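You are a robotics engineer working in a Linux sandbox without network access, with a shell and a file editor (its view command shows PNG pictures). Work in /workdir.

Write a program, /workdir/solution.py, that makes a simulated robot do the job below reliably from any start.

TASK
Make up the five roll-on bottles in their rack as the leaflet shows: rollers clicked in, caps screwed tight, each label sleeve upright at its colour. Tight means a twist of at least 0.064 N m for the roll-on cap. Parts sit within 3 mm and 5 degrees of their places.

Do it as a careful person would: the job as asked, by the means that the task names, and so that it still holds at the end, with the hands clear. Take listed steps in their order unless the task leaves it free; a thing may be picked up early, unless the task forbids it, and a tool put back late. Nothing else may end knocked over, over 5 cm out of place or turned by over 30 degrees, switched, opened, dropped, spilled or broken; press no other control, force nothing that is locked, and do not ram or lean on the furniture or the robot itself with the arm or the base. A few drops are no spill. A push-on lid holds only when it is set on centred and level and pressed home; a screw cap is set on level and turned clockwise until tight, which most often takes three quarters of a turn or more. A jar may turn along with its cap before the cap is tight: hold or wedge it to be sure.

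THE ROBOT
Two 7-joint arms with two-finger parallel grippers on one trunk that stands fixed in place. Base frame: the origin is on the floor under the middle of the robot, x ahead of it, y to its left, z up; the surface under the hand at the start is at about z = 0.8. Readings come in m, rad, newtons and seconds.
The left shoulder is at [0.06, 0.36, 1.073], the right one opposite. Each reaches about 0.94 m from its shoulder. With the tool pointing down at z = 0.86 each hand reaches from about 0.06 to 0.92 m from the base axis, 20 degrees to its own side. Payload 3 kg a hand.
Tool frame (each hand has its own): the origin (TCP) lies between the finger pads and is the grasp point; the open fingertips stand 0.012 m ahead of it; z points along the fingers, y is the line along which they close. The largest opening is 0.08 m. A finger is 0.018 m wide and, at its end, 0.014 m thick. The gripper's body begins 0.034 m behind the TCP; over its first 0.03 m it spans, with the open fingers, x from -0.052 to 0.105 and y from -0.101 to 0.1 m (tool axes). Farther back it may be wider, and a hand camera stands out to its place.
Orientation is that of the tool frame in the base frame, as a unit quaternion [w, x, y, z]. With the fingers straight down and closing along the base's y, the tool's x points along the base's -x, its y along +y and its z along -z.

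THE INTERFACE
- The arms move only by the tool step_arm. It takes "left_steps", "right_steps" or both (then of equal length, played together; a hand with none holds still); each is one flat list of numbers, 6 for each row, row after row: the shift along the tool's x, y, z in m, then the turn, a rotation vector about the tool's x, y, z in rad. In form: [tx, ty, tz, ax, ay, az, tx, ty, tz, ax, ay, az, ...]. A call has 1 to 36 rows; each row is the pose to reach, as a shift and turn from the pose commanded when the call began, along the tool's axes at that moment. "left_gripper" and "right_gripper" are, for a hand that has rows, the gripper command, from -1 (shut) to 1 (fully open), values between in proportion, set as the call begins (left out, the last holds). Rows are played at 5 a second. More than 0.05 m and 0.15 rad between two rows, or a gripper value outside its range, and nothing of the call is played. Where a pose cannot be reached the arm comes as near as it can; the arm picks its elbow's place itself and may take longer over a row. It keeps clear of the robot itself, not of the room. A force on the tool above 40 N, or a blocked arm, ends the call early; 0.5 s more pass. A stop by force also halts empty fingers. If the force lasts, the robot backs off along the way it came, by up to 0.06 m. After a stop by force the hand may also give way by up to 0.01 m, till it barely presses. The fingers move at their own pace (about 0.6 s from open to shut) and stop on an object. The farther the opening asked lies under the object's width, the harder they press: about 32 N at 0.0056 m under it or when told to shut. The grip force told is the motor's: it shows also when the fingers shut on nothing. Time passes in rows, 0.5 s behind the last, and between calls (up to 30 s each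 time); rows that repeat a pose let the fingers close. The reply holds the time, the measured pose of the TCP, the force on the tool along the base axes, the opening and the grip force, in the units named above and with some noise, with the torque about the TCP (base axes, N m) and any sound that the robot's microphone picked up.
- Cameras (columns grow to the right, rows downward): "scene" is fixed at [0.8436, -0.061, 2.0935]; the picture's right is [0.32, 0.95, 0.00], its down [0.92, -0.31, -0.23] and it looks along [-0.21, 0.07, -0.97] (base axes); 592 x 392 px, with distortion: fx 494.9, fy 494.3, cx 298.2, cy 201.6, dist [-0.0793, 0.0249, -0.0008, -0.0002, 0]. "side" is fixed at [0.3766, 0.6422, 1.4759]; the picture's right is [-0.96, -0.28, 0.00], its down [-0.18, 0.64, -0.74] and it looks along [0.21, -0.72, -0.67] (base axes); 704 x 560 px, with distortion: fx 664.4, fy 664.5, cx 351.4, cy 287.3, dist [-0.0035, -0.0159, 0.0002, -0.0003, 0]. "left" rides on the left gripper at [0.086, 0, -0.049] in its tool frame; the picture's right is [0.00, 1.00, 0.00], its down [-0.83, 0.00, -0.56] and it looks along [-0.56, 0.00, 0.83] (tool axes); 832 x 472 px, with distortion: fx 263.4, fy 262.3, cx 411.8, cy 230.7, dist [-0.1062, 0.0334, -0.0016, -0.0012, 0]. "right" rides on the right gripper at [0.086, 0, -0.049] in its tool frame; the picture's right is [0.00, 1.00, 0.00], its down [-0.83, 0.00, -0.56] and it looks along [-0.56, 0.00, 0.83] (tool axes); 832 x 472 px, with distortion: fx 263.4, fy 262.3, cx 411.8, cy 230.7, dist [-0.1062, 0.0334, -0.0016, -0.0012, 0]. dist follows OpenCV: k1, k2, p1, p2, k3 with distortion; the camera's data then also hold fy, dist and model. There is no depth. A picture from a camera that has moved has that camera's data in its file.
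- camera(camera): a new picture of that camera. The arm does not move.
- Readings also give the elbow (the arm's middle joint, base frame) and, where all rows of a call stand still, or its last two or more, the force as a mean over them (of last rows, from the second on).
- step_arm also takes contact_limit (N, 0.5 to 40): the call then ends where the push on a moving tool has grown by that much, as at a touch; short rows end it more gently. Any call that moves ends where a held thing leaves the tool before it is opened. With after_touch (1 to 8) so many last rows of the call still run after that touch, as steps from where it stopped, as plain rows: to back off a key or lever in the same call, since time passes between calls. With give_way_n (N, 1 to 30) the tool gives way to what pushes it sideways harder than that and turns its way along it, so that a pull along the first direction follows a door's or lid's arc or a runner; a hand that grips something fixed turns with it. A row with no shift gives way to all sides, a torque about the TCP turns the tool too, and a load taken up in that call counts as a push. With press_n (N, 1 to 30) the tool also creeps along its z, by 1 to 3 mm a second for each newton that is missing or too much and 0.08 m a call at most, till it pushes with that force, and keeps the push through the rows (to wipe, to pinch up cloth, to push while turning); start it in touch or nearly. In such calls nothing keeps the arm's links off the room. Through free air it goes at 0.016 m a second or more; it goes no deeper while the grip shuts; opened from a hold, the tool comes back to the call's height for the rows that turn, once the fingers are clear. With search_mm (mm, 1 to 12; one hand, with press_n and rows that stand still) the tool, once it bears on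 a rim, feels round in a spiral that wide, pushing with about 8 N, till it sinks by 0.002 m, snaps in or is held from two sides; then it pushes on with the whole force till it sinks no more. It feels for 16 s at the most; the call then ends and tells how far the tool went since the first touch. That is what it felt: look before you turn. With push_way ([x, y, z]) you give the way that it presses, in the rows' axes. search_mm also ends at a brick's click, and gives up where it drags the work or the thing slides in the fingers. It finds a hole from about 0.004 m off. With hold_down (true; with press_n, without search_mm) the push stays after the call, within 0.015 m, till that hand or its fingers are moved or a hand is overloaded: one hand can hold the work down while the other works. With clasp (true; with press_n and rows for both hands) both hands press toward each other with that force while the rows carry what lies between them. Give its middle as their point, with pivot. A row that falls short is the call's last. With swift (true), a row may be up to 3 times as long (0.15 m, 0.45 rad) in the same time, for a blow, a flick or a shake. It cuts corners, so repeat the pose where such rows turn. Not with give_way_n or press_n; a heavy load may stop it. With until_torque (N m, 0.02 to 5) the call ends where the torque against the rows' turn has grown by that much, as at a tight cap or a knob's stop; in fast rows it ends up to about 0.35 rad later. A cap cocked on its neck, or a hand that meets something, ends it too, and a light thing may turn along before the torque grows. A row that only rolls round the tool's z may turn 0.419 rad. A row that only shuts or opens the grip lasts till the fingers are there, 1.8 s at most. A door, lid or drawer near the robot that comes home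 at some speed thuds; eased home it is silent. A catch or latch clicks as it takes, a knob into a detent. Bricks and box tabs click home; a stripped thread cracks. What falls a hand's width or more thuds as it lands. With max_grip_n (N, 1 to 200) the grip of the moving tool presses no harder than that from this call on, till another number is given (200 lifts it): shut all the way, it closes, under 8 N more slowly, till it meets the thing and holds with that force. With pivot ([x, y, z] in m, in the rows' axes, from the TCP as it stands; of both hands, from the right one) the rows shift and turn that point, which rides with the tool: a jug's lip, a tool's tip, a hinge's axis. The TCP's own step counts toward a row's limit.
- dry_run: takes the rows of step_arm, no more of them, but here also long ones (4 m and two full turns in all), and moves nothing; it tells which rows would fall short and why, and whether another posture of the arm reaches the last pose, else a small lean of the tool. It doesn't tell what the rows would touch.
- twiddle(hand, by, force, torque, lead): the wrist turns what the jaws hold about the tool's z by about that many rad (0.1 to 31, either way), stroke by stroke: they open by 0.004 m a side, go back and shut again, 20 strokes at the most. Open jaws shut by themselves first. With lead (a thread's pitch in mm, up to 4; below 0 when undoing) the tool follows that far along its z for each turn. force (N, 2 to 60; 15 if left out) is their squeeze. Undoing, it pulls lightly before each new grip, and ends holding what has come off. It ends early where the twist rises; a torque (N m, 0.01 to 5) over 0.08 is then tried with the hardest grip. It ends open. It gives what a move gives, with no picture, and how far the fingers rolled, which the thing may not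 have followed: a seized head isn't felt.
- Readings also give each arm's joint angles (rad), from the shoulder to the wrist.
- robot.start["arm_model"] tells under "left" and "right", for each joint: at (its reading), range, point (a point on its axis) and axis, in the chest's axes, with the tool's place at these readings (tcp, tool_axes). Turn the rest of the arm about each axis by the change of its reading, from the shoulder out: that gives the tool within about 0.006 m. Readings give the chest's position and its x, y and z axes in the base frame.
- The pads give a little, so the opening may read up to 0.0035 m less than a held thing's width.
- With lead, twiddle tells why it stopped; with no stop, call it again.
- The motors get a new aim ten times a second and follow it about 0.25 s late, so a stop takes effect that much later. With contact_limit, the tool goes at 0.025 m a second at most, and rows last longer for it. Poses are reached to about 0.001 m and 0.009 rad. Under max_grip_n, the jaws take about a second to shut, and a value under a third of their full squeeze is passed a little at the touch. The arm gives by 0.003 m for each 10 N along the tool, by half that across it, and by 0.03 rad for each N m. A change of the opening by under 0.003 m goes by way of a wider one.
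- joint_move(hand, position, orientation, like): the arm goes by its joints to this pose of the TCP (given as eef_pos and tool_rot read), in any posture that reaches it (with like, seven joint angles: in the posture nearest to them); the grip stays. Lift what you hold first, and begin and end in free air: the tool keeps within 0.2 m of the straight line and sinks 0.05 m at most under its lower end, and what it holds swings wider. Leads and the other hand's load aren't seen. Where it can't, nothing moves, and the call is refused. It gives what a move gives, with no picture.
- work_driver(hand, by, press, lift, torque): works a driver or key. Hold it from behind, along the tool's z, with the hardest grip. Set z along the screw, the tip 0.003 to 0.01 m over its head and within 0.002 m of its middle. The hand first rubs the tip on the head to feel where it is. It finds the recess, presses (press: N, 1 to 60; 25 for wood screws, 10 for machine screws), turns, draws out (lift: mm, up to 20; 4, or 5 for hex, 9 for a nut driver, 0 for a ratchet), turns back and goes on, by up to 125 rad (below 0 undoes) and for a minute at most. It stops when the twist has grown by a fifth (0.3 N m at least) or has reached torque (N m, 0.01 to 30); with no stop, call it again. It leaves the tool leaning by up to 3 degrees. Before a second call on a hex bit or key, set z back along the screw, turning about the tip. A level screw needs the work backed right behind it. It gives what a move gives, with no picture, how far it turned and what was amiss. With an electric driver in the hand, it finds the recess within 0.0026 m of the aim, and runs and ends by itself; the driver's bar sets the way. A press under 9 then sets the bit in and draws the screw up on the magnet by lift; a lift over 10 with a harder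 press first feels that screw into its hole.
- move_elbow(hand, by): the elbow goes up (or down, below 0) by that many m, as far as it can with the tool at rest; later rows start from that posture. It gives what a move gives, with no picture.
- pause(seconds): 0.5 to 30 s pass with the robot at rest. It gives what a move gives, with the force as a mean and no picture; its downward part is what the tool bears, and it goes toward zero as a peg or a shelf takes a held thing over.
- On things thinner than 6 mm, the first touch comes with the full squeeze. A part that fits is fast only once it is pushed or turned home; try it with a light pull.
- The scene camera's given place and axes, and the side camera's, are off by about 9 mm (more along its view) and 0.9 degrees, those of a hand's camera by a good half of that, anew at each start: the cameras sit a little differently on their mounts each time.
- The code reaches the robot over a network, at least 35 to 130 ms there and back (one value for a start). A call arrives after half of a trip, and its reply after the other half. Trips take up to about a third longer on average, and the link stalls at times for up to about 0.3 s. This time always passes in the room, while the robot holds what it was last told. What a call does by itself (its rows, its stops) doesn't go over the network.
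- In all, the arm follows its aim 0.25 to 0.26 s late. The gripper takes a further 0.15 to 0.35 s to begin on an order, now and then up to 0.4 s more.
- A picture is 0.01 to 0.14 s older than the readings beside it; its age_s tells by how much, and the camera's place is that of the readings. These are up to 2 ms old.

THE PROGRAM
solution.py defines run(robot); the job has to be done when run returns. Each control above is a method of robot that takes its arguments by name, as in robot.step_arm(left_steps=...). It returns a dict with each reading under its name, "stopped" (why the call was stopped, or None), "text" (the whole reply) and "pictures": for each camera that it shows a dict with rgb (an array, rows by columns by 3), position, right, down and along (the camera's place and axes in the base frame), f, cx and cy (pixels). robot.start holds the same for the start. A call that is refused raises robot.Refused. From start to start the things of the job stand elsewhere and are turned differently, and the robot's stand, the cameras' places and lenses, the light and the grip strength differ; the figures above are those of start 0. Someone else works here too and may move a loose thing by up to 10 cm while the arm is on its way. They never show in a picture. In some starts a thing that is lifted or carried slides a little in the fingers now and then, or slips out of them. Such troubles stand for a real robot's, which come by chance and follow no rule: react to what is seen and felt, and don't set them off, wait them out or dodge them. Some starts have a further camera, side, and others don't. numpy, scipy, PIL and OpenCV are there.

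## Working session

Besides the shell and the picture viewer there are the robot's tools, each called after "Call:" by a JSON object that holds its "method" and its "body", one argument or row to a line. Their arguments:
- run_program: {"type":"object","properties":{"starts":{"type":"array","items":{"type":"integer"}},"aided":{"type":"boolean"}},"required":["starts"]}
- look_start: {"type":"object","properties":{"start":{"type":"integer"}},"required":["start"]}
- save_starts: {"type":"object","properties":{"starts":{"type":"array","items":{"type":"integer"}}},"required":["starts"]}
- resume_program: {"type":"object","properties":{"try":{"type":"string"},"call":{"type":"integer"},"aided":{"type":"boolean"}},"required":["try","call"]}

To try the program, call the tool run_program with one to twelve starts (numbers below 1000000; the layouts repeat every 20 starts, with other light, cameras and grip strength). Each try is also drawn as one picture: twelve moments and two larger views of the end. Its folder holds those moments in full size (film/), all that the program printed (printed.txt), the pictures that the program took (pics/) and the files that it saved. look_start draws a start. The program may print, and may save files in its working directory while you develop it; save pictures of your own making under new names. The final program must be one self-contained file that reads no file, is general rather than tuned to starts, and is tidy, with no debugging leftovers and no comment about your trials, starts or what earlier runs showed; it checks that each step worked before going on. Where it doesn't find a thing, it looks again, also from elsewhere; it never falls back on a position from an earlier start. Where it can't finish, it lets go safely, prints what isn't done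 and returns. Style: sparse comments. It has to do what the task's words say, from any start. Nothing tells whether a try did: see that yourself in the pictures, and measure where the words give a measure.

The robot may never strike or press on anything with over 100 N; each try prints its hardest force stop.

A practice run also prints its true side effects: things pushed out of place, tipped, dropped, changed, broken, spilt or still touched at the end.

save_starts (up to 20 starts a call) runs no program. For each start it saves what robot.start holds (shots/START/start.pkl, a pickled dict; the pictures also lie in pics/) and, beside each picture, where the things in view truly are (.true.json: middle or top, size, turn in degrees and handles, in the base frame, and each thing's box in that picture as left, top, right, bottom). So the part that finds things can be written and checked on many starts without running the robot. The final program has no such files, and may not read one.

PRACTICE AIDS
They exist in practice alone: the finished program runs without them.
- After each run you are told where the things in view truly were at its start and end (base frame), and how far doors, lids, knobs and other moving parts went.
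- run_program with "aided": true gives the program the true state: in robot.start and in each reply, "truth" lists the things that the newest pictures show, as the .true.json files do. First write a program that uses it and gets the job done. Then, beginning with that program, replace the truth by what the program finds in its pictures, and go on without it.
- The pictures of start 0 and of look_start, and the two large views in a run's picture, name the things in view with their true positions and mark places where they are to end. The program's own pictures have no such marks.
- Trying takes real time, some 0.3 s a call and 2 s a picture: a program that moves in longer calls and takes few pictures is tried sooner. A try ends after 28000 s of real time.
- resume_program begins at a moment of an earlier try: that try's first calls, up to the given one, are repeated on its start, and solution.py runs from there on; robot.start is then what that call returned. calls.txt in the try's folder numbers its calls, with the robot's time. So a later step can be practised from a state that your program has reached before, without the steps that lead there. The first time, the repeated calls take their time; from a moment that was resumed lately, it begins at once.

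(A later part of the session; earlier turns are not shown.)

```bash
cd /workdir && cat src/d_parts.py src/e_hand.py
```

```text
class Shape:
    """A solid of revolution: outline and rims as (radius, height) in mm, grip height, usual share of visible edges."""

    def __init__(self, outline, rims, grip, agreement):
        self.outline, self.rims = np.array(outline) * MM, np.array(rims) * MM
        self.radius, self.height = self.outline.max(0)
        self.grip, self.agreement = grip * MM, agreement
        flank = []
        for low, high in zip(self.outline, self.outline[1:]):
            count = int(round(np.linalg.norm(high - low) / self.height * 14))
            flank += [[*(low + (high - low) * (k + 0.5) / count), *unit(high - low)] for k in range(count)]
        self.flank = np.array(flank)

    def radius_at(self, height):
        return np.interp(height, self.outline[:, 1], self.outline[:, 0])


SLEEVE = Shape([(14.5, 0), (14.5, 26)], [(14.5, 0), (14.5, 26), (12.5, 26)], grip=24, agreement=0.8)
SHAPES = {
    "bottle": Shape([(10.6, 0), (12, 1.5), (12, 51.6), (9.5, 57), (9.5, 68)], [(11.4, 1), (12, 51.6), (7.3, 68)],
                    grip=48, agreement=0.66),
    "roller": Shape([(5.1, 0), (6.3, 2), (6.3, 7.9), (7.8, 8), (7.8, 17.4), (6.5, 20.7), (4.5, 21.1), (4, 22),
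                     (3.3, 22.8), (2.4, 23.4), (0.9, 24)], [(5.1, 0), (7.8, 8), (4.9, 20.7)], grip=20.5, agreement=0.77),
    "cap": Shape([(11.8, 0), (12, 30.5), (10.5, 32)], [(11.8, 0), (12, 30.5), (10.5, 32)], grip=24, agreement=0.8),
    **{colour: SLEEVE for colour in HUES},
}
FREEDOM = np.diag([MM] * 3 + [0.05] * 3)


@dataclass(eq=False)
class Part:
    kind: str
    foot: np.ndarray
    axis: np.ndarray = field(default_factory=UP.copy)

    @property
    def shape(self):
        return SHAPES[self.kind]

    @property
    def name(self):
        return f"{self.kind} sleeve" if self.kind in HUES else self.kind

    @property
    def standing(self):
        return abs(self.axis[2]) > 0.9

    @property
    def middle(self):
        return self.along(self.shape.height / 2)

    def along(self, height):
        return self.foot + self.axis * height

    def moved(self, shift, turn=(0, 0, 0)):
        axis = turned(turn) @ self.axis
        return Part(self.kind, self.middle + shift - axis * self.shape.height / 2, axis)

    def reversed(self):
        return Part(self.kind, self.along(self.shape.height), -self.axis)

    def distance(self, points):
        offset = points - self.foot
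        height = offset @ self.axis
        radial = np.linalg.norm(offset - height[..., None] * self.axis, axis=-1) - self.shape.radius_at(height)
        return np.maximum(radial, np.maximum(-height, height - self.shape.height))

    def overlaps(self, other):
        return self.distance(np.vstack([other.surface(), other.middle])).min() < -3 * MM

    def hides(self, eye, points, margin=1.5 * MM):
        rays = unit(points - eye)
        nearest = rays @ (self.middle - eye)
        size = np.hypot(self.shape.height / 2, self.shape.radius) + margin
        close = np.sum((self.middle - eye) ** 2) - nearest ** 2 < size ** 2
        depths = np.minimum(nearest[close, None] + np.linspace(-size, size, 30),
                            np.linalg.norm(points[close] - eye, axis=-1, keepdims=True))
        close[close] = (self.distance(eye + rays[close, None] * depths[..., None]) < margin).any(-1)
        return close

    def around(self, eye, angles):
        """Directions square to the axis, at the given angles from the side that faces the eye."""
        side = unit(np.cross(self.axis, eye - self.foot))[..., None, :]
        return np.cos(angles)[:, None] * np.cross(side, self.axis) + np.sin(angles)[:, None] * side

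    def surface(self):
        radial = self.around(self.foot + [0.3, 0.2, 1], np.arange(12) * np.pi / 6)
        heights = np.linspace(0, self.shape.height - MM, int(self.shape.height / (12 * MM)) + 2)
        return np.vstack([self.along(z + MM) + self.shape.radius_at(z) * radial for z in heights])

    def contour(self, eye):
        """Points of the edges seen from the eye, with their tangents and outward directions."""
        above = (eye - self.foot) @ self.axis
        away = np.linalg.norm(eye - self.along(above))
        r, z, dr, dz = self.shape.flank.T
        cosine = (r + dr / dz * (above - z)) / away
        r, z, dr, dz = np.tile(self.shape.flank[abs(cosine) < 1], (2, 1)).T[..., None]
        radial = self.around(eye, np.outer([-1, 1], np.arccos(cosine[abs(cosine) < 1])).ravel())
        edges = [(self.along(z) + r * radial, dr * radial + dz * self.axis, dz * radial - dr * self.axis)]
        radial = self.around(eye, np.arange(20) * np.pi / 10)
        edges += [(self.along(z) + r * radial, np.cross(self.axis, radial), radial) for r, z in self.shape.rims]
        points, tangents, outward = map(np.concatenate, zip(*edges))
        seen = ~self.hides(eye, points, -0.3 * MM)
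        return points[seen], tangents[seen], outward[seen]

    def patches(self, eye):
        """Points on the side that faces the eye, and points just beside the part."""
        heights = np.repeat([0.25, 0.5, 0.75, 0.95], 4) * self.shape.height
        radii = self.shape.radius_at(heights)[:, None]
        core = self.foot[..., None, :] + heights[:, None] * self.axis
        return (core + (radii - 1.2 * MM) * self.around(eye, np.tile([-0.9, -0.3, 0.3, 0.9], 4)),
                core[..., ::2, :] + (self.shape.radius + 6 * MM) * self.around(eye, np.tile([-1.57, 1.57], 4)))


def resting(kind, spots, axis):
    shape = SHAPES[kind]
    return Part(kind, spots if axis[2] else spots + UP * shape.radius - axis * shape.height / 2, axis)


def colour_match(views, part, others=()):
    """How much the part's place, and the place beside it, have the part's colour."""
    total, weight = [0, 0], [0, 0]
    for view in views:
        for k, points in enumerate(part.patches(view.eye)):
            seen = view.shows(points, others)
            total[k] = total[k] + (view.sample(part.kind, view.project(points)) * seen).sum(-1)
            weight[k] = weight[k] + seen.sum(-1)
    return total[0] / (weight[0] + 1), total[1] / (weight[1] + 1)


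def visible_contours(views, part, others):
    for view in views:
        points, tangents, outward = part.contour(view.eye)
        seen = view.shows(points, others)
        if seen.mean() > 0.25:
            yield view, points[seen], *view.across(points[seen], tangents[seen], outward[seen])


def alignments(views, part, shifts, others, count):
    """The part shifted to the few places where its edges meet the most contrast, each with its score."""
    contrast = [np.zeros((len(shifts), 1))]
    for view, points, _, across in visible_contours(views, part, others):
        pixels = view.project(points + shifts[:, None])
        step = view.sample("rgb", pixels + 1.2 * across) - view.sample("rgb", pixels - 1.2 * across)
        contrast.append(np.sqrt(np.minimum(np.linalg.norm(step, axis=-1), 90)))
    colour = colour_match(views, Part(part.kind, part.foot + shifts, part.axis))[0]
    score = np.hstack(contrast).mean(1) * (0.5 + colour)
    for _ in range(count):
        best = shifts[score.argmax()]
        yield score.max(), part.moved(best)
        score[np.linalg.norm(shifts - best, axis=1) < 2.5 * MM] = 0


def fit_part(views, part, freedom, others=()):
    """Fit the part's edges; each row of freedom is an allowed shift and turn. A true match scores about 1."""
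    for reach in (3, 2, 1.5):
        edges = [(view, points, across, *view.edges(pixels, across, reach))
                 for view, points, pixels, across in visible_contours(views, part, others)]
        if sum(edge[4].sum() for edge in edges) < 10:
            return part, 0.0

        def errors(x):
            change = x[:-1] @ freedom
            turn, middle = turned(change[3:]), part.middle
            return np.concatenate([
                ((view.project((points - middle) @ turn.T + middle + change[:3]) - found) * across).sum(1)[good] + x[-1]
                for view, points, across, found, good in edges] + [x[:-1] * 0.05, x[-1:] * 2])

        fit = least_squares(errors, np.zeros(len(freedom) + 1), loss="cauchy", f_scale=reach / 4, max_nfev=15)
        part = part.moved(*np.split(fit.x[:-1] @ freedom, 2))
    return part, (abs(fit.fun[:-len(fit.x)]) < 0.7).sum() / sum(len(edge[1]) for edge in edges) / part.shape.agreement


def best_fit(views, part, shifts, turns, freedom, others=(), count=3):
    """The best match among the part's present pose and the most promising of the shifted and turned ones."""
    guesses = [guess for turn in turns for guess in alignments(views, part.moved(0, turn), shifts, others, count)]
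    fits = []
    for guess in [part] * (count > 1) + [guess for _, guess in sorted(guesses, key=lambda pair: -pair[0])[:count]]:
        found, agreement = fit_part(views, guess, freedom, others)
        inside, beside = colour_match(views, found, others)
        fits.append((found, agreement * ramp(inside - 0.5 * beside, 0.05, 0.3)))
    return max(fits, key=lambda fit: fit[1] - 0.12 * ramp(np.linalg.norm(fit[0].foot - part.foot), MM, 3 * MM))


def locate(views, part, others=(), span=9 * MM, count=3):
    """The part's exact place on the table near the given one, and how well it matches there."""
    shifts = grid((-span, -span), (span, span), span / 7, 0).reshape(-1, 3)
    shifts += np.outer(shifts @ part.axis, part.axis) * part.shape.height / 0.07
    turns, freedom = ((0,), FREEDOM[:2]) if part.standing else ((-0.15, 0, 0.15), FREEDOM[[0, 1, 5]])
    return best_fit(views, part, shifts, np.outer(turns, UP), freedom, others, count)


def locate_slid(views, part, tool):
    """The pose of a part that may have slid down between the pads of a tool with these axes."""
    shifts = np.outer(np.arange(-14, 3, 0.5) * MM, UP)
    return best_fit(views, part, shifts, np.zeros((1, 3)), np.array([FREEDOM[2], tool[:, 1] @ FREEDOM[:3]]), count=6)


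def locate_swung(views, part, tool):
    """The pose of a part that may have shifted and swung any way between the pads."""
    shifts = grid((-14 * MM, -14 * MM), (14 * MM, 14 * MM), MM, 0).reshape(-1, 3)[:, [0, 2, 1]] @ tool.T
    turns = np.outer(np.linspace(-0.6, 0.6, 17), tool[:, 1])
    return best_fit(views, part, shifts, turns, np.vstack([FREEDOM[:3], tool[:, 1] @ FREEDOM[3:]]))


def candidates(views, kind, spots, axes, count, others):
    """The likeliest places of a part, by colour, among spots on the table."""
    matches = [colour_match(views, resting(kind, spots, axis), others) for axis in axes]
    scores = np.array([inside - 0.8 * beside for inside, beside in matches])
    for _ in range(count):
        if not scores.size or scores.max() < 0.2:
            break
        way, spot = np.unravel_index(scores.argmax(), scores.shape)
        yield resting(kind, spots[spot], axes[way])
        scores[np.ix_(np.array(axes) @ axes[way] > 0.5, apart(spots, spots[spot]) < 18 * MM)] = 0


def lettering(view, sleeve):
    """The print on the third of a sleeve that faces the camera, which holds its word once."""
    radial = sleeve.around(view.eye, np.arange(-32, 32) * np.pi / 96)
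    points = sleeve.along(np.linspace(7, 19, 25)[:, None, None] * MM) + sleeve.shape.radius * radial
    shade = view.sample("rgb", view.project(points)).mean(-1) + 1
    shade /= shade[[0, 1, -2, -1]].mean(0)
    shade -= shade.mean(1, keepdims=True)
    return shade / (np.linalg.norm(shade) + 1e-9)


def resemblance(print_a, print_b):
    return max((print_a * np.roll(print_b, shift, (0, 1))).sum() for shift in product(range(-3, 4), range(64)))


def closedness(view, cap, others):
    """Above zero if the cap's top shows an even face, below zero if it shows a hollow."""
    top = cap.along(cap.shape.height)
    face = top + np.vstack([r * MM * cap.around(view.eye, np.arange(12) * np.pi / 6) for r in (2.5, 5, 7.5)])
    facing = unit(view.eye - top) @ cap.axis
    dim, bright = np.percentile(view.sample("rgb", view.project(face)).mean(-1), (10, 90)) + 0.5
    return (dim / bright - 0.55) * max(0, facing - 0.3) * view.shows(face, others).all()


class Setback(Exception):
    """A step did not go as planned."""


def required(found, complaint):
    if not found:
        raise Setback(complaint)
    return found


@dataclass
class Pose:
    """A place of the TCP; lean tips the fingers away from the camera's side."""
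    place: np.ndarray
    yaw: float = 0.0
    lean: float = 0.0

    @property
    def axes(self):
        return Rotation.from_euler("ZY", [self.yaw, -self.lean]).as_matrix() @ TOOL_DOWN

    def shifted(self, shift):
        return Pose(self.place + shift, self.yaw, self.lean)

    def at_height(self, z):
        return Pose(at(self.place, z), self.yaw, self.lean)

    def way_to(self, goal, step, turn):
        shift, yaw, lean = goal.place - self.place, goal.yaw - self.yaw, goal.lean - self.lean
        count = int(max(np.linalg.norm(shift) / step, np.hypot(yaw, lean) / turn)) + 1
        return [Pose(self.place + shift * t, self.yaw + yaw * t, self.lean + lean * t)
                for t in np.arange(1, count + 1) / count]

    def to_world(self, part):
        return Part(part.kind, self.place + self.axes @ part.foot, self.axes @ part.axis)

    def to_tool(self, part):
        return Part(part.kind, (part.foot - self.place) @ self.axes, part.axis @ self.axes)


def opening(load):
    return (load.shape.height if abs(load.axis[1]) > 0.9 else 2 * load.shape.radius) + 7 * MM


class Hand:
    def __init__(self, robot, name):
        self.robot, self.name, self.side = robot, name, 1 if name == "left" else -1
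        start = robot.start
        self.shoulder = np.add(start["chest position"], start["arm_model"][name]["point"][0])
        self.home = Pose(self.shoulder + [0.36, 0.06 * self.side, 0])
        self.mount, self.offsets, self.load, self.sounds = np.zeros(6), [], None, ""
        self.read(start)

    def read(self, reply):
        self.place = np.array(reply[f"{self.name}_eef_pos"])
        self.axes = Rotation.from_quat(np.roll(reply[f"{self.name}_tool_rot"], -1)).as_matrix()
        self.gap = reply[f"{self.name}_finger_gap"]
        self.force = np.array(reply[f"{self.name}_contact_force"])  #DEV
        self.sounds += str(reply.get("heard", ""))

    def easiest_yaw(self, place):
        away = place - self.shoulder
        return np.arctan2(away[1], away[0]) - self.side * np.pi / 4

    def unwound(self, pose):
        middle = self.easiest_yaw(pose.place)
        return Pose(pose.place, middle + wrap(pose.yaw - middle), pose.lean)

    @property
    def pose(self):
        yaw = np.arctan2(-self.axes[0, 1], self.axes[1, 1])
        return self.unwound(Pose(self.place, yaw, np.arctan2(-self.axes[2, 0], -self.axes[2, 2])))

    @property
    def carried(self):
        return self.pose.to_world(self.load)

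    def reaches(self, pose, spare=0.0):
        along = pose.axes[:, 2]
        arm = pose.place - WRIST_BACK * along - self.shoulder
        arm -= WRIST_ASIDE * unit(arm - (arm @ along) * along)
        return 0.25 < np.linalg.norm(arm) < STRETCH - spare and (self.shoulder + arm)[2] > TABLE_ABOUT + 0.125 \
            and abs(pose.yaw - self.easiest_yaw(pose.place)) < WRIST_TURN

    def works_at(self, pose, spare=0.0):
        return self.reaches(pose, spare) and self.reaches(pose.at_height(TABLE_ABOUT + 0.16), spare - 5 * MM)

    def within_reach(self, pose):
        while not self.reaches(pose, 0.01) and apart(pose.place, self.shoulder) > 0.5:
            pose = pose.shifted(unit(at(self.shoulder - pose.place, 0)) * 5 * MM)
        return pose

    def rows(self, poses):
        return [np.r_[(pose.place - self.place) @ self.axes, Rotation.from_matrix(self.axes.T @ pose.axes).as_rotvec()]
                for pose in poses]

    def play(self, rows, gap=None, **options):
        options[f"{self.name}_steps"] = np.ravel(rows).tolist()
        if gap is not None:
            options[f"{self.name}_gripper"] = float(np.clip(2 * gap / WIDE - 1, -1, 1))
        try:
            reply = self.robot.step_arm(**options)
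        except self.robot.Refused as refusal:
            raise Setback(f"a move was refused: {refusal}") from refusal
        self.read(reply)
        DEV.call(self, reply, options)  #DEV
        self.check_grip()
        return reply["stopped"]

    def follow(self, poses, gap=None, **options):
        """Go through the poses; tells why the arm stopped early, if it did."""
        for first in range(0, len(poses), 20):
            stopped = self.play(self.rows(poses[first:first + 20]), gap, **options)
            if stopped:
                return stopped
        return None

    def go(self, *goals, gap=None):
        poses = [self.pose]
        for goal in goals:
            poses += poses[-1].way_to(goal, 0.025 if self.load else 0.04, 0.13) + [goal]
        stopped = self.follow(poses[1:], gap)
        if not stopped and 5 * MM < np.linalg.norm(self.place - goals[-1].place) < 0.03:
            stopped = self.follow([goals[-1]] * 2)
        if stopped or np.linalg.norm(self.place - goals[-1].place) > 8 * MM:
            raise Setback(f"the {self.name} arm stopped short: {stopped}")

    def settle(self, goal, within=0.25 * MM):
        for _ in range(5):
            if apart(self.place, goal.place) < within:
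                break
            self.follow([goal] * 2)

    def lower(self, goal, force=3.0, step=3 * MM):
        """Go down gently; tells whether something was touched."""
        return bool(self.follow(self.pose.way_to(goal, step, 0.05), contact_limit=force))

    def grip(self, gap):
        self.play(np.zeros((4, 6)), gap)

    def release(self):
        gap, self.load = opening(self.load), None
        self.grip(gap)

    def track_load(self, view):
        """Note how far the load has slid down between the pads; tells whether it was recognised there."""
        found, match = locate_slid([view], self.carried, self.axes)
        slide = (found.foot - self.carried.foot)[2]
        DEV.log('held', found.kind, slide * 1e3, match, self.gap * 1e3)  #DEV
        if match > 0.55 and abs(slide) > 1.5 * MM:
            self.load = self.pose.to_tool(self.carried.moved(UP * slide))
        return match > 0.45

    def check_grip(self):
        if self.load and self.gap < self.load.shape.radius:
            name, self.load = self.load.name, None
            raise Setback(f"the {name} is not in the fingers")
        # Fingers that have closed further on a bottle now hold it by its neck.
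        if self.load and self.load.kind == "bottle" and self.gap < 19 * MM and self.load.foot[2] < 55 * MM:
            self.load = self.load.moved(self.load.axis * -18 * MM)

    def look(self):
        picture = self.robot.camera(camera=self.name)["pictures"][self.name]
        self.offsets.append(self.place + self.axes @ CAMERA_PLACE - picture["position"])
        DEV.picture(self, picture)  #DEV
        return View(picture, np.mean(self.offsets, 0), self.mount, self.gap)


def gripper_boxes(gap):
    """Middles and half sizes, in the tool frame, of the fingers, palm, side block, camera, its strut and the wrist."""
    face = gap / 2 / MM
    finger = [(-9, 9, face, face + 14.5, -5, 12), (-10, 10, face, face + 17.5, -9, -5),
              (-10, 10, face, face + 21, -14, -9), (-11, 11, face + 3, face + 26, -34, -14)]
    boxes = finger + [(x0, x1, -y1, -y0, z0, z1) for x0, x1, y0, y1, z0, z1 in finger] + [
        (-20, 20, -102, 102, -107, -34), (-52, -20, -17, 17, -80, -44), (75, 97, -13, 13, -60, -46),
        (70, 108, -13, 13, -80, -60), (20, 70, -8, 8, -92, -62), (-48, 48, -90, 90, -260, -107)]
    boxes = np.reshape(boxes, (-1, 3, 2)) * MM
    return boxes.mean(2), np.diff(boxes)[..., 0] / 2


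def clearance(pose, gap, obstacles, table):
    """The gripper's least distance from the obstacle points on its way down; negative if it would meet the table."""
    middles, halves = gripper_boxes(gap)
    axes = pose.axes
    if (pose.place[2] + middles @ axes[2] - halves @ abs(axes[2])).min() < table + 0.5 * MM:
        return -1.0
    near = obstacles[apart(obstacles, pose.place) < 0.14 + 0.25 * abs(pose.lean)] - pose.place
    local = np.vstack([near - UP * lift * MM for lift in ((0, 9, 18) if abs(pose.lean) > 0.1 else (0,))]) @ axes
    return np.sqrt((np.maximum(abs(local[:, None] - middles) - halves, 0) ** 2).sum(-1).min(initial=1))


def poses_holding(load, goal):
    """The poses of the tool that bring a part held like this to the goal."""
    slant, heading = np.arctan2(-load.axis[0], -load.axis[2]), np.arctan2(goal.axis[1], goal.axis[0])
    if goal.standing:
        ways = [(yaw, slant) for yaw in np.radians(np.arange(-180, 180, 6)) if abs(load.axis[1]) < 0.9]
    elif abs(load.axis[1]) > 0.9:
        ways = [(heading - load.axis[1] * np.pi / 2, 0)]
    else:
        ways = [(heading, wrap(slant - np.pi / 2)), (heading + np.pi, wrap(slant + np.pi / 2))]
    poses = [Pose(goal.foot, yaw, lean) for yaw, lean in ways if abs(lean) < 1]
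    return [pose.shifted(-pose.axes @ load.foot) for pose in poses]
```

```bash
cd /workdir && cat src/f_bench.py
```

```text
@dataclass
class Leaflet:
    foot: np.ndarray
    yaw: float

    def surface(self, half_width, height, step):
        y, z, _ = grid((-half_width, 0), (half_width, height), step, 0).reshape(-1, 3).T
        return self.foot[..., None, :] + np.c_[z * LEAFLET_SLOPE, y, z] @ spin(self.yaw).T

    def distance(self, point):
        return (self.foot - point) @ spin(self.yaw)[:, 0]

    def covers(self, points):
        local = (points - self.foot) @ spin(self.yaw)
        return (local[..., 0] > -5 * MM) & (abs(local[..., 1]) < LEAFLET_HALF_WIDTH)


def fit_leaflet(views, rack):
    """The leaning plane behind the rack on which the views show the same print."""
    feet = rack.top - UP * RACK_HEIGHT + np.outer(np.arange(0.035, 0.2, 1.5 * MM), [1, 0, 0])
    fits = []
    for yaw in np.radians(np.arange(-4, 5)):
        points = Leaflet(feet, yaw).surface(0.17, 0.2, 0.008)
        seen = np.array([view.shows(points) for view in views])
        detail = np.array([view.sample("detail", view.project(points)) for view in views]) * seen
        energy = (detail ** 2).sum(0)
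        match = (detail.sum(0) ** 2 - energy).sum(1) / ((energy * (seen.sum(0) - 1)).sum(1) + 1e-6)
        fits.append((match.max(), Leaflet(feet[match.argmax()], yaw)))
    return max(fits, key=lambda fit: fit[0])[1]


def nearest(views, point, count):
    return sorted(views, key=lambda view: np.linalg.norm(view.eye - point))[:count]


def in_plain_view(view, part, others):
    return view.shows(part.patches(view.eye)[0], others).mean() > 0.8


class Bench:
    """What is known of the things on the table."""

    def __init__(self, rack, views):
        self.rack, self.table = rack, rack.top[2] - RACK_HEIGHT
        self.colours, self.leaflet = label_colours(views, rack), fit_leaflet(views, rack)
        self.placed, self.finished, self.prints = [[] for _ in range(5)], set(), {}
        self.loose, self.bumps, self.clutter, self.ground = [], [], np.zeros((0, 3)), np.zeros((0, 3))

    def seated(self, step, hole, rack=None):
        foot = at((rack or self.rack).hole(hole), self.table + SEATS[step])
        return Part(self.colours[hole] if step == "sleeve" else step, foot)

    def parts(self, but=None, full_rack=None):
        """All parts but those at the given one's place, with a full rack in place of the real one if given."""
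        racked = [self.seated(step, hole, full_rack) for hole in range(5)
                  for step in (SEATS if full_rack else self.placed[hole])]
        return [part for part in self.loose + racked if but is None or apart(part.middle, but.middle) > 8 * MM]

    def obstacles(self, but=None, full_rack=None):
        fixed = [(full_rack or self.rack).surface(), self.leaflet.surface(LEAFLET_HALF_WIDTH, 0.3, 0.012), self.clutter]
        return np.vstack(fixed + self.bumps + [part.surface() for part in self.parts(but, full_rack)])

    def note_placed(self, step, hole):
        self.placed[hole].append(step)
        self.finished.discard((step, hole))

    def is_done(self, step, hole):
        return step in self.placed[hole] and (step, hole) in self.finished

    def seat_match(self, views, step, hole):
        """How well the views show the part in its seat; NaN if they do not show the seat."""
        seat = self.seated(step, hole)
        others = self.parts(seat)
        views = nearest([view for view in views if in_plain_view(view, seat, others)], seat.foot, 3)
        return fit_part(views, seat, FREEDOM[:2], others)[1] * colour_match(views, seat, others)[0] if views else np.nan

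    def missing(self):
        kinds = [part.kind for part in self.parts()]
        return [kind for kind in SHAPES for _ in range((1 if kind in HUES else 5) - kinds.count(kind))]

    def find_rack(self, views):
        """Update the rack's pose, searching afresh if it has been moved; tells whether it was found."""
        def fitted(guess):
            fits = (fit_rack(view, guess, self.parts()) for view in nearest(views, guess.top, 3)) if guess else ()
            return next(filter(None, fits), None)

        rack = fitted(self.rack) or fitted(search_rack(views, self.rack.top[2]))
        DEV.log('rack', rack and (rack.top - self.rack.top) * 1e3, rack and np.degrees(rack.yaw - self.rack.yaw))  #DEV
        self.rack = rack or self.rack
        return rack is not None

    def review_rack(self, views):
        """Note parts that have left the rack, and missing ones that have fallen into their seat."""
        for hole, steps in enumerate(self.placed):
            while steps and self.seat_match(views, steps[-1], hole) < 0.17:
                DEV.log('LEFT RACK', hole, steps)  #DEV
                steps.pop()
            for step in list(SEATS)[len(steps):][:1]:
                if self.seated(step, hole).kind in self.missing() and self.seat_match(views, step, hole) > 0.5:
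                    DEV.log('FELL IN', hole, step)  #DEV
                    self.note_placed(step, hole)

    def inset(self, spots):
        """How far the spots lie inside the stretch of table on which things have stood."""
        hull = cv2.convexHull(self.ground[:, :2].astype(np.float32))
        return np.array([cv2.pointPolygonTest(hull, tuple(spot[:2]), True) for spot in spots])

    def find_parts(self, views, fallen_too):
        spots = grid((0.4, -0.6), (0.92, 0.62), 4 * MM, self.table).reshape(-1, 3)
        spots = spots[(self.rack.distance(spots) > 4 * MM) & ~self.leaflet.covers(spots)]
        shown = [part for part in self.loose if any(in_plain_view(view, part, self.parts(part)) for view in views)]
        self.loose = [part for part in self.loose if part not in shown]
        self.add_parts(views, shown, 0.7)
        searches = [(spots, [UP])]
        if fallen_too and self.missing():
            near = spots[(self.inset(spots) > -0.03) & (cKDTree(self.clutter).query(spots)[0] > CLUTTER_HEIGHT + MM)]
            searches += [(self.rack.surface(), [UP]), (np.vstack([near, self.rack.surface()]), HEADINGS)]
        for least in (0.85, 0.7):
            self.add_parts(views, [part for search in searches for part in self.guess_parts(views, *search)], least)
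        if not fallen_too or "cap" not in self.missing():
            self.find_clutter(views, spots)
        self.ground = np.vstack([self.ground, self.rack.surface()] + [part.surface() for part in self.loose])

    def find_clutter(self, views, spots):
        for height in (CLUTTER_HEIGHT, 2 * MM):
            spots = spots[mean_likeness(views, "grey", spots[:, None] + UP * height, self.parts()) > 0.7]
        tops = spots + UP * CLUTTER_HEIGHT
        for part in self.loose:
            tops = tops[part.distance(tops) > 6 * MM]
        self.clutter = (tops + grid((-3 * MM, -3 * MM), (3 * MM, 3 * MM), 6 * MM, 0)[:, :, None]).reshape(-1, 3)

    def guess_parts(self, views, spots, axes):
        for kind, count in Counter(self.missing()).items():
            shape = SHAPES[kind]
            tall = shape.height if axes[0][2] else 2 * shape.radius
            front = [[-0.7 * shape.radius, 0, z * tall] for z in (0.3, 0.8)]
            likely = spots[mean_likeness(views, kind, spots[:, None] + front, self.parts()) > 0.2]
            yield from candidates(views, kind, likely, axes, 4 + 2 * count + len(axes) // 2, self.parts() if axes[0][2] else ())

    def add_parts(self, views, guesses, least):
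        found = [locate(nearest(views, part.foot, 4), part, self.parts(), count=1) for part in guesses]
        for part, match in sorted(found, key=lambda pair: -pair[1]):
            if match > 0.45 and part.kind in self.missing() and self.has_place_for(part):
                part, match = locate(nearest(views, part.foot, 4), part, self.parts(), 3 * MM, 1)
                DEV.log('found', part.kind, part.foot * 1e3, part.axis, least, match)  #DEV
                if match > least + 0.04 * (not part.standing):
                    self.loose.append(part.reversed() if self.lies_other_way(views, part) else part)

    def has_place_for(self, part):
        clear = part.middle[2] > self.rack.top[2] or self.rack.distance(part.middle) > part.shape.radius - 3 * MM
        return clear and not any(other.overlaps(part) for other in self.parts())

    def lies_other_way(self, views, part):
        """Tell the ends of a lying cap apart by its hollow, and those of a sleeve by its print."""
        def evidence(way):
            if part.kind == "cap":
                return sum(closedness(view, way, others) for view in views)
            clear = nearest([view for view in views if in_plain_view(view, way, others)], way.middle, 3)
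            return sum(resemblance(lettering(view, way), self.prints[way.kind]) for view in clear) / 10

        others, two_faced = self.parts(part), part.kind == "cap" or part.kind in self.prints
        return two_faced and not part.standing and evidence(part.reversed()) > evidence(part) + 0.01

    def disturbed(self, view, near):
        """Whether a part that should be in plain view has gone from its place."""
        for part in self.loose:
            others = self.parts(part)
            if apart(part.foot, near) < 0.17 and in_plain_view(view, part, others):
                if colour_match([view], part, others)[0] < 0.1:
                    DEV.log('GONE', part.kind, part.foot * 1e3)  #DEV
                    return True
        return False

    def free_spots(self, near):
        """Empty places among the things on the table, the roomiest and nearest first."""
        spots = grid(self.ground.min(0), self.ground.max(0), 0.01, self.table).reshape(-1, 3)
        spots = spots[self.inset(spots) > 0.01]
        obstacles = self.obstacles()
        room = cKDTree(obstacles[:, :2]).query(spots[:, :2])[0]
        worth = np.minimum(room, 0.04) - 0.05 * apart(spots, near)
        return [spots[k] for k in np.argsort(-worth) if room[k] > 0.02]
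```

```bash
cd /workdir && sed -n 1,290p src/g_job.py
```

```text
def grasp_of(kind, slant=0.0, height=None, contact=(0, 0, 0)):
    """A part in the tool frame, slanted against the fingers, with the given height of it at the contact point."""
    axis = np.array([-np.sin(slant), 0, -np.cos(slant)])
    return Part(kind, np.array(contact) * MM - axis * (height or SHAPES[kind].grip), axis)


def grasps_for(part):
    """The ways to hold a part, best first. Only the first one for a lying part can stand it up again."""
    kind, shape = part.kind, part.shape
    if part.standing:
        return [grasp_of(kind, slant) for slant in SLANTS] + [grasp_of(kind, 0, shape.grip + 6 * MM)]
    across = [grasp_of(kind, side * np.pi / 2 + slant, 0.53 * shape.height, (0, 0, 8))
              for slant in (0, 0.35, -0.35) for side in (1, -1)]
    by_ends = [Part(kind, np.array([0, -side * shape.height / 2, 8 * MM]), np.array([0.0, side, 0])) for side in (1, -1)]
    return [grasp_of(kind, 0.63, 0.72 * shape.height, (-5.5, 0, 8.2))] + across + by_ends


class Job:
    def __init__(self, robot):
        self.hands = [Hand(robot, "left"), Hand(robot, "right")]
        self.active, self.bench = self.hands[0], None
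        self.holes, self.surveys, self.just_surveyed = list(range(5)), -1, True

    @property
    def table(self):
        return self.bench.table if self.bench else TABLE_ABOUT

    def other(self, hand):
        return self.hands[hand is self.hands[0]]

    def safe_height(self, hand, lean=0.0):
        hanging = max(TIP, hand.load.surface()[:, 2].max()) if hand.load else TIP
        tallest = MOUTHS["sleeve"] if self.bench and any(self.bench.placed) else SHAPES["bottle"].height
        return self.table + tallest + 15 * MM + hanging + 0.03 * max(abs(hand.pose.lean), abs(lean))

    def rise(self, hand):
        if hand.place[2] < self.safe_height(hand) - 5 * MM:
            hand.go(hand.pose.at_height(self.safe_height(hand)))

    def cross(self, hand, goal, gap=None):
        """Go up, across and gently down to the goal."""
        start, safe = hand.pose, self.safe_height(hand, goal.lean)
        ends = [pose.at_height(max(safe, pose.place[2])) for pose in (start, goal)]
        straightened = [Pose(end.place, end.yaw) for end in ends if abs(end.lean) > 0.4]
        hand.go(ends[0], *straightened, ends[1], gap=gap)
        if goal.place[2] < safe and hand.lower(goal, step=5 * MM):
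            raise Setback(f"something is in the {hand.name} hand's way")

    def park(self, hand):
        if np.linalg.norm(hand.place - hand.home.place) > 0.02:
            self.cross(hand, hand.home)

    def travel(self, hand, goal, gap=None):
        self.park(self.other(hand))
        self.active = hand
        self.cross(hand, goal, gap)

    def look_from(self, hand, place, yaw=0.0, lean=0.0):
        self.travel(hand, hand.within_reach(Pose(np.array(place), yaw, lean)), None if hand.load else WIDE)
        return hand.look()

    def sweep(self, hand):
        x, z, yaw = SWEEPS[self.surveys % len(SWEEPS)]
        return [self.look_from(hand, [x, hand.side * y, self.table + z], hand.side * yaw) for y in (0.35, 0.21, 0.07)]

    def feel_rack(self, hand, rack):
        """Touch the rack's top with the shut fingers to learn its height."""
        spot = min(rack.world([[-0.09, 0, 0], [0.09, 0, 0]]), key=lambda point: apart(point, hand.shoulder))
        self.travel(hand, Pose(spot + UP * (TIP + 0.02)), 0)
        touched = hand.lower(Pose(spot + UP * (TIP - 0.02)))
        DEV.log('rack height', (hand.place[2] - TIP) * 1e3)  #DEV
        if not touched:
            raise Setback("the rack is not where it was seen")
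        return Rack(at(rack.top, hand.place[2] - TIP), rack.yaw)

    def get_bearings(self):
        """Find the rack, calibrate both hand cameras on it and take stock of the table."""
        views, close_views, height = [], [], None
        self.surveys += 1
        for hand in self.hands:
            hand.mount = np.zeros(6)
            sweep = self.sweep(hand)
            rack = search_rack(sweep, height or TABLE_ABOUT + RACK_HEIGHT)
            if rack is None:
                raise Setback("the rack is not in sight")
            if height is None:
                rack = self.feel_rack(hand, rack)
                height = rack.top[2]
            close = [self.look_from(hand, rack.top + shift, yaw, lean) for shift, yaw, lean in CALIBRATION_VIEWS]
            rack = calibrate(close + sweep[-1:], rack)
            DEV.log('calibrated', hand.name, hand.mount * 1e3, rack and rack.top * 1e3, rack and np.degrees(rack.yaw))  #DEV
            if rack is None:
                raise Setback("the views of the rack do not agree")
            views, close_views = views + sweep, close_views + close
        self.bench = Bench(rack, close_views)
        DEV.log('leaflet', (self.bench.leaflet.foot - rack.top) * 1e3, self.bench.leaflet.yaw)  #DEV
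        self.bench.find_parts(views, fallen_too=False)
        if self.bench.missing():
            self.survey()

    def view_rack(self, hand):
        return self.look_from(hand, self.bench.rack.top + [-0.03, 0.04 * hand.side, 0.14], 0, -0.15)

    def survey(self):
        self.surveys += 1
        views = []
        for hand in [self.active] if self.active.load else [self.active, self.other(self.active)]:
            views += self.sweep(hand) + [self.view_rack(hand)]
        required(self.bench.find_rack(views), "the rack is not in sight")
        self.bench.find_parts(views, fallen_too=True)
        self.bench.review_rack(views)
        self.just_surveyed = True

    def plan(self, hand, load, goal, least=3 * MM, full_rack=None):
        """The roomiest pose that has the load at the goal, with the least margin asked for; or None."""
        obstacles, best, found = self.bench.obstacles(goal, full_rack), -np.inf, None
        for pose in sorted(map(hand.unwound, poses_holding(load, goal)), key=lambda pose: abs(pose.yaw)):
            twist = 3 * MM * abs(pose.yaw)
            if AMPLE_ROOM - twist > best and hand.works_at(pose, least - 6 * MM):
                room = clearance(pose, opening(load), obstacles, self.table)
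                worth = min(room, AMPLE_ROOM) - twist - 4 * max(0, 3 * MM - room)
                if room > least and worth > best:
                    best, found = worth, pose
        return found

    def plan_grasp(self, hand, part, least=3 * MM):
        return next((load for load in grasps_for(part) if self.plan(hand, load, part, least)), None)

    def plan_insertion(self, hand, load, step, hole, least=1.5 * MM):
        """The pose in which to let go of a part at its hole; a sleeve slides the last of the way by itself."""
        seat = self.bench.seated(step, hole)
        poses = (self.plan(hand, load, seat.moved(UP * short), least) for short in RELEASE_SHORT[step])
        return next(filter(None, poses), None)

    def plan_spot(self, hand, load, near, taker, rack=None):
        """A free place to stand the load, or else to lay it, at which the taker can grip it in the best way."""
        rack, obstacles = rack or self.bench.rack, self.bench.obstacles(Part(load.kind, near))
        for spot, axis in product(self.bench.free_spots(near), [UP] if load.axis[2] < -0.7 else HEADINGS):
            goal = resting(load.kind, spot, axis)
            if rack.distance(spot) > 0.04 and taker.reaches(Pose(goal.middle), 0.01) \
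                    and goal.distance(obstacles).min() > 5 * MM and self.plan(hand, load, goal, 5 * MM) \
                    and self.plan(taker, grasps_for(goal)[0], goal, 5 * MM, rack):
                return goal
        raise Setback("there is no free spot on the table")

    def sight(self, hand, part):
        """Look at a loose part from above, note exactly where it is, and make sure of its neighbours."""
        view = hand.look()
        found, match = locate([view], part, self.bench.parts(part))
        DEV.log('sight', part.kind, found.foot * 1e3, (found.foot - part.foot) * 1e3, match)  #DEV
        if match < (0.45 if apart(found.foot, part.foot) < 2 * MM else 0.65):
            self.bench.loose.remove(part)
            raise Setback(f"the {part.name} is not where it was seen")
        mistaken = self.bench.lies_other_way([view], found)
        found = found.reversed() if mistaken else found
        part.foot, part.axis = found.foot, found.axis
        required(not mistaken, f"the {part.name} lies the other way round")
        if not self.just_surveyed and self.bench.disturbed(view, part.foot):
            raise Setback("things have been moved")
        self.just_surveyed = False

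    def pick(self, hand, part, load):
        def aim():
            return required(self.plan(hand, load, part, 0), f"there is no room to grip the {part.name}")

        self.travel(hand, aim().at_height(self.safe_height(hand, aim().lean)), opening(load))
        self.sight(hand, part)
        pose = aim()
        above = pose.at_height(part.surface()[:, 2].max() + TIP + 8 * MM)
        hand.go(pose.at_height(hand.place[2]), above)
        hand.settle(above, MM)
        if hand.lower(pose, step=4 * MM):
            pose = pose.at_height(hand.place[2] + MM)
        view = hand.look()
        match = locate([view], part, self.bench.parts(part), 3 * MM)[1]
        DEV.log('between', part.kind, match)  #DEV
        if match < 0.1:
            self.bench.loose.remove(part)
            raise Setback(f"the {part.name} is not between the fingers")
        if pose.to_world(load).foot[2] > part.foot[2] + 5 * MM:
            self.bench.bumps += [hand.place + hand.axes @ [0, side * (hand.gap / 2 + 9 * MM), TIP] for side in (-1, 1)]
            raise Setback(f"something is in the way at the {part.name}")
        if part.kind in HUES and part.standing:
            self.bench.prints.setdefault(part.kind, lettering(view, part))
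        hand.settle(pose, 0.5 * MM)
        hand.grip(0)
        hand.load = load.moved((hand.pose.to_tool(part).middle - load.middle) * [1, 0, 1])
        DEV.log('load', hand.load.foot * 1e3, load.axis, hand.gap * 1e3)  #DEV
        self.bench.loose.remove(part)
        self.bench.bumps = []
        hand.check_grip()

    def inspect(self, hand):
        """Measure with both cameras how the load sits in the fingers."""
        helper = self.other(hand)
        place = np.array([self.bench.rack.top[0] - 0.11, 0.06 * hand.side, self.safe_height(hand) + 0.01])
        self.travel(hand, Pose(place, -0.8 * hand.side))
        self.cross(helper, Pose(place + [0, -0.19 * hand.side, 0.03], 1.5 * hand.side), WIDE)
        hand.play(np.zeros((1, 6)))
        views = [hand.look(), helper.look()]
        slid, swung = locate_slid(views, hand.carried, hand.axes), locate_swung(views, hand.carried, hand.axes)
        found, match = swung if swung[1] > slid[1] + 0.1 else slid
        DEV.log('INSPECT', hand.load.foot * 1e3, hand.load.axis, hand.pose.to_tool(found).foot * 1e3, hand.pose.to_tool(found).axis, slid[1], swung[1])  #DEV
        if match > 0.55:
            hand.load = hand.pose.to_tool(found)
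            hand.load.foot[1] -= hand.load.middle[1]

    def set_down(self, hand, goal):
        def aim():
            return required(self.plan(hand, hand.load, goal, MM), f"there is no room to set the {goal.name} down")

        self.travel(hand, aim().shifted(UP * 0.015))
        if not hand.track_load(hand.look()):
            self.inspect(hand)
            self.travel(hand, aim().shifted(UP * 0.015))
        hand.lower(hand.pose.shifted(goal.foot - hand.carried.foot - UP * 3 * MM), 2)
        if hand.carried.foot[2] > goal.foot[2] + 8 * MM:
            raise Setback("the spot is not free")
        hand.release()
        self.bench.loose.append(goal)

    def relay(self, hand, part, taker, rack=None):
        load = required(self.plan_grasp(hand, part) or self.plan_grasp(hand, part, 0.5 * MM), f"there is no room to grip the {part.name}")
        goal = self.plan_spot(hand, load, part.foot, taker, rack)
        DEV.log('RELAY', hand.name, part.kind, part.foot * 1e3, goal.foot * 1e3)  #DEV
        self.pick(hand, part, load)
        self.set_down(hand, goal)

    def hover(self, hand, step, hole):
        """Bring the load over its hole, allowing for slides and for a moved rack; gives the pose for letting go."""
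        for attempt in range(4):
            pose = required(self.plan_insertion(hand, hand.load, step, hole), f"there is no room to put in the {step}")
            foot = pose.to_world(hand.load).foot
            self.travel(hand, pose.shifted(UP * (self.table + MOUTHS[step] + 0.018 - foot[2])))
            view = hand.look()
            required(self.bench.find_rack([view]), "the rack is not in sight")
            if not hand.track_load(view) and attempt == 0:
                self.inspect(hand)
            elif apart(self.bench.rack.hole(hole), foot) < 4 * MM:
                return pose.shifted(at(self.bench.rack.hole(hole), foot[2]) - pose.to_world(hand.load).foot)
        raise Setback("the rack keeps moving")

    def insert(self, hand, step, hole):
        mouth = self.table + MOUTHS[step]
        for nudges in (NUDGES[[0, 0]], NUDGES):
            pose = self.hover(hand, step, hole)
            bottom = pose.to_world(hand.load).foot
            for nudge in nudges:
                aim = pose.shifted(bottom + spin(pose.yaw) @ nudge - pose.to_world(hand.load).foot)
                entry = aim.shifted(UP * (mouth + 2.5 * MM - bottom[2]))
                if not hand.lower(entry):
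                    hand.settle(entry)
                    touched = hand.lower(aim.shifted(UP * (0 if step == "sleeve" else -5 * MM)))
                    required(touched or step in ("bottle", "sleeve"), f"nothing bears the {step}")
                if hand.carried.foot[2] > bottom[2] + 2.5 * MM:
                    hand.track_load(hand.look())
                DEV.log('short', (hand.carried.foot[2] - bottom[2]) * 1e3)  #DEV
                if hand.carried.foot[2] < bottom[2] + 3.5 * MM:
                    return
                hand.go(hand.pose.shifted(UP * max(3 * MM, mouth + 5 * MM - hand.carried.foot[2])))
            self.inspect(hand)
        raise Setback(f"the {step} does not go in")

    def press_top(self, hand, seat, force):
        """Press on a part with the shut fingers; gives how far it stands proud of its seat."""
        home = Pose(seat.along(seat.shape.height + TIP), hand.pose.yaw)
        hand.go(hand.pose.at_height(home.place[2] + 0.014), home.shifted(UP * 0.014))
        hand.grip(0)
        hand.lower(home.shifted(UP * -(6 + force) * MM), force)
        DEV.log('proud', seat.kind, (hand.place[2] - home.place[2]) * 1e3)  #DEV
        required(hand.place[2] > home.place[2] - 2.5 * MM, f"the {seat.name} is not in its place")
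        return hand.place[2] - home.place[2]

    def click_roller(self, hand, seat):
        for force in (12, 22, 32):
            hand.sounds = ""
            if self.press_top(hand, seat, force) < (1.2 * MM if "snap" in hand.sounds else 0.5 * MM * (force > 20)):
                return
        raise Setback("the roller does not click in")

    def has_room(self, hand, pose, gap, seat):
        return hand.reaches(pose, -8 * MM) and clearance(pose, gap, self.bench.obstacles(seat), self.table) > 2 * MM

    def turn_cap(self, hand, seat, proud, angle):
        """Turn the cap in strokes, pressing so that the bottle stays put; tells whether the twist rose."""
        def free(yaw):
            return self.has_room(hand, Pose(seat.along(CAP_GRIP), yaw), opening(seat), seat)

        way, total, stopped = np.sign(angle), 0.0, None
        first, last = (side * 0.1 * next((k for k in range(17) if not free(side * 0.1 * (k + 1))), 17)
```

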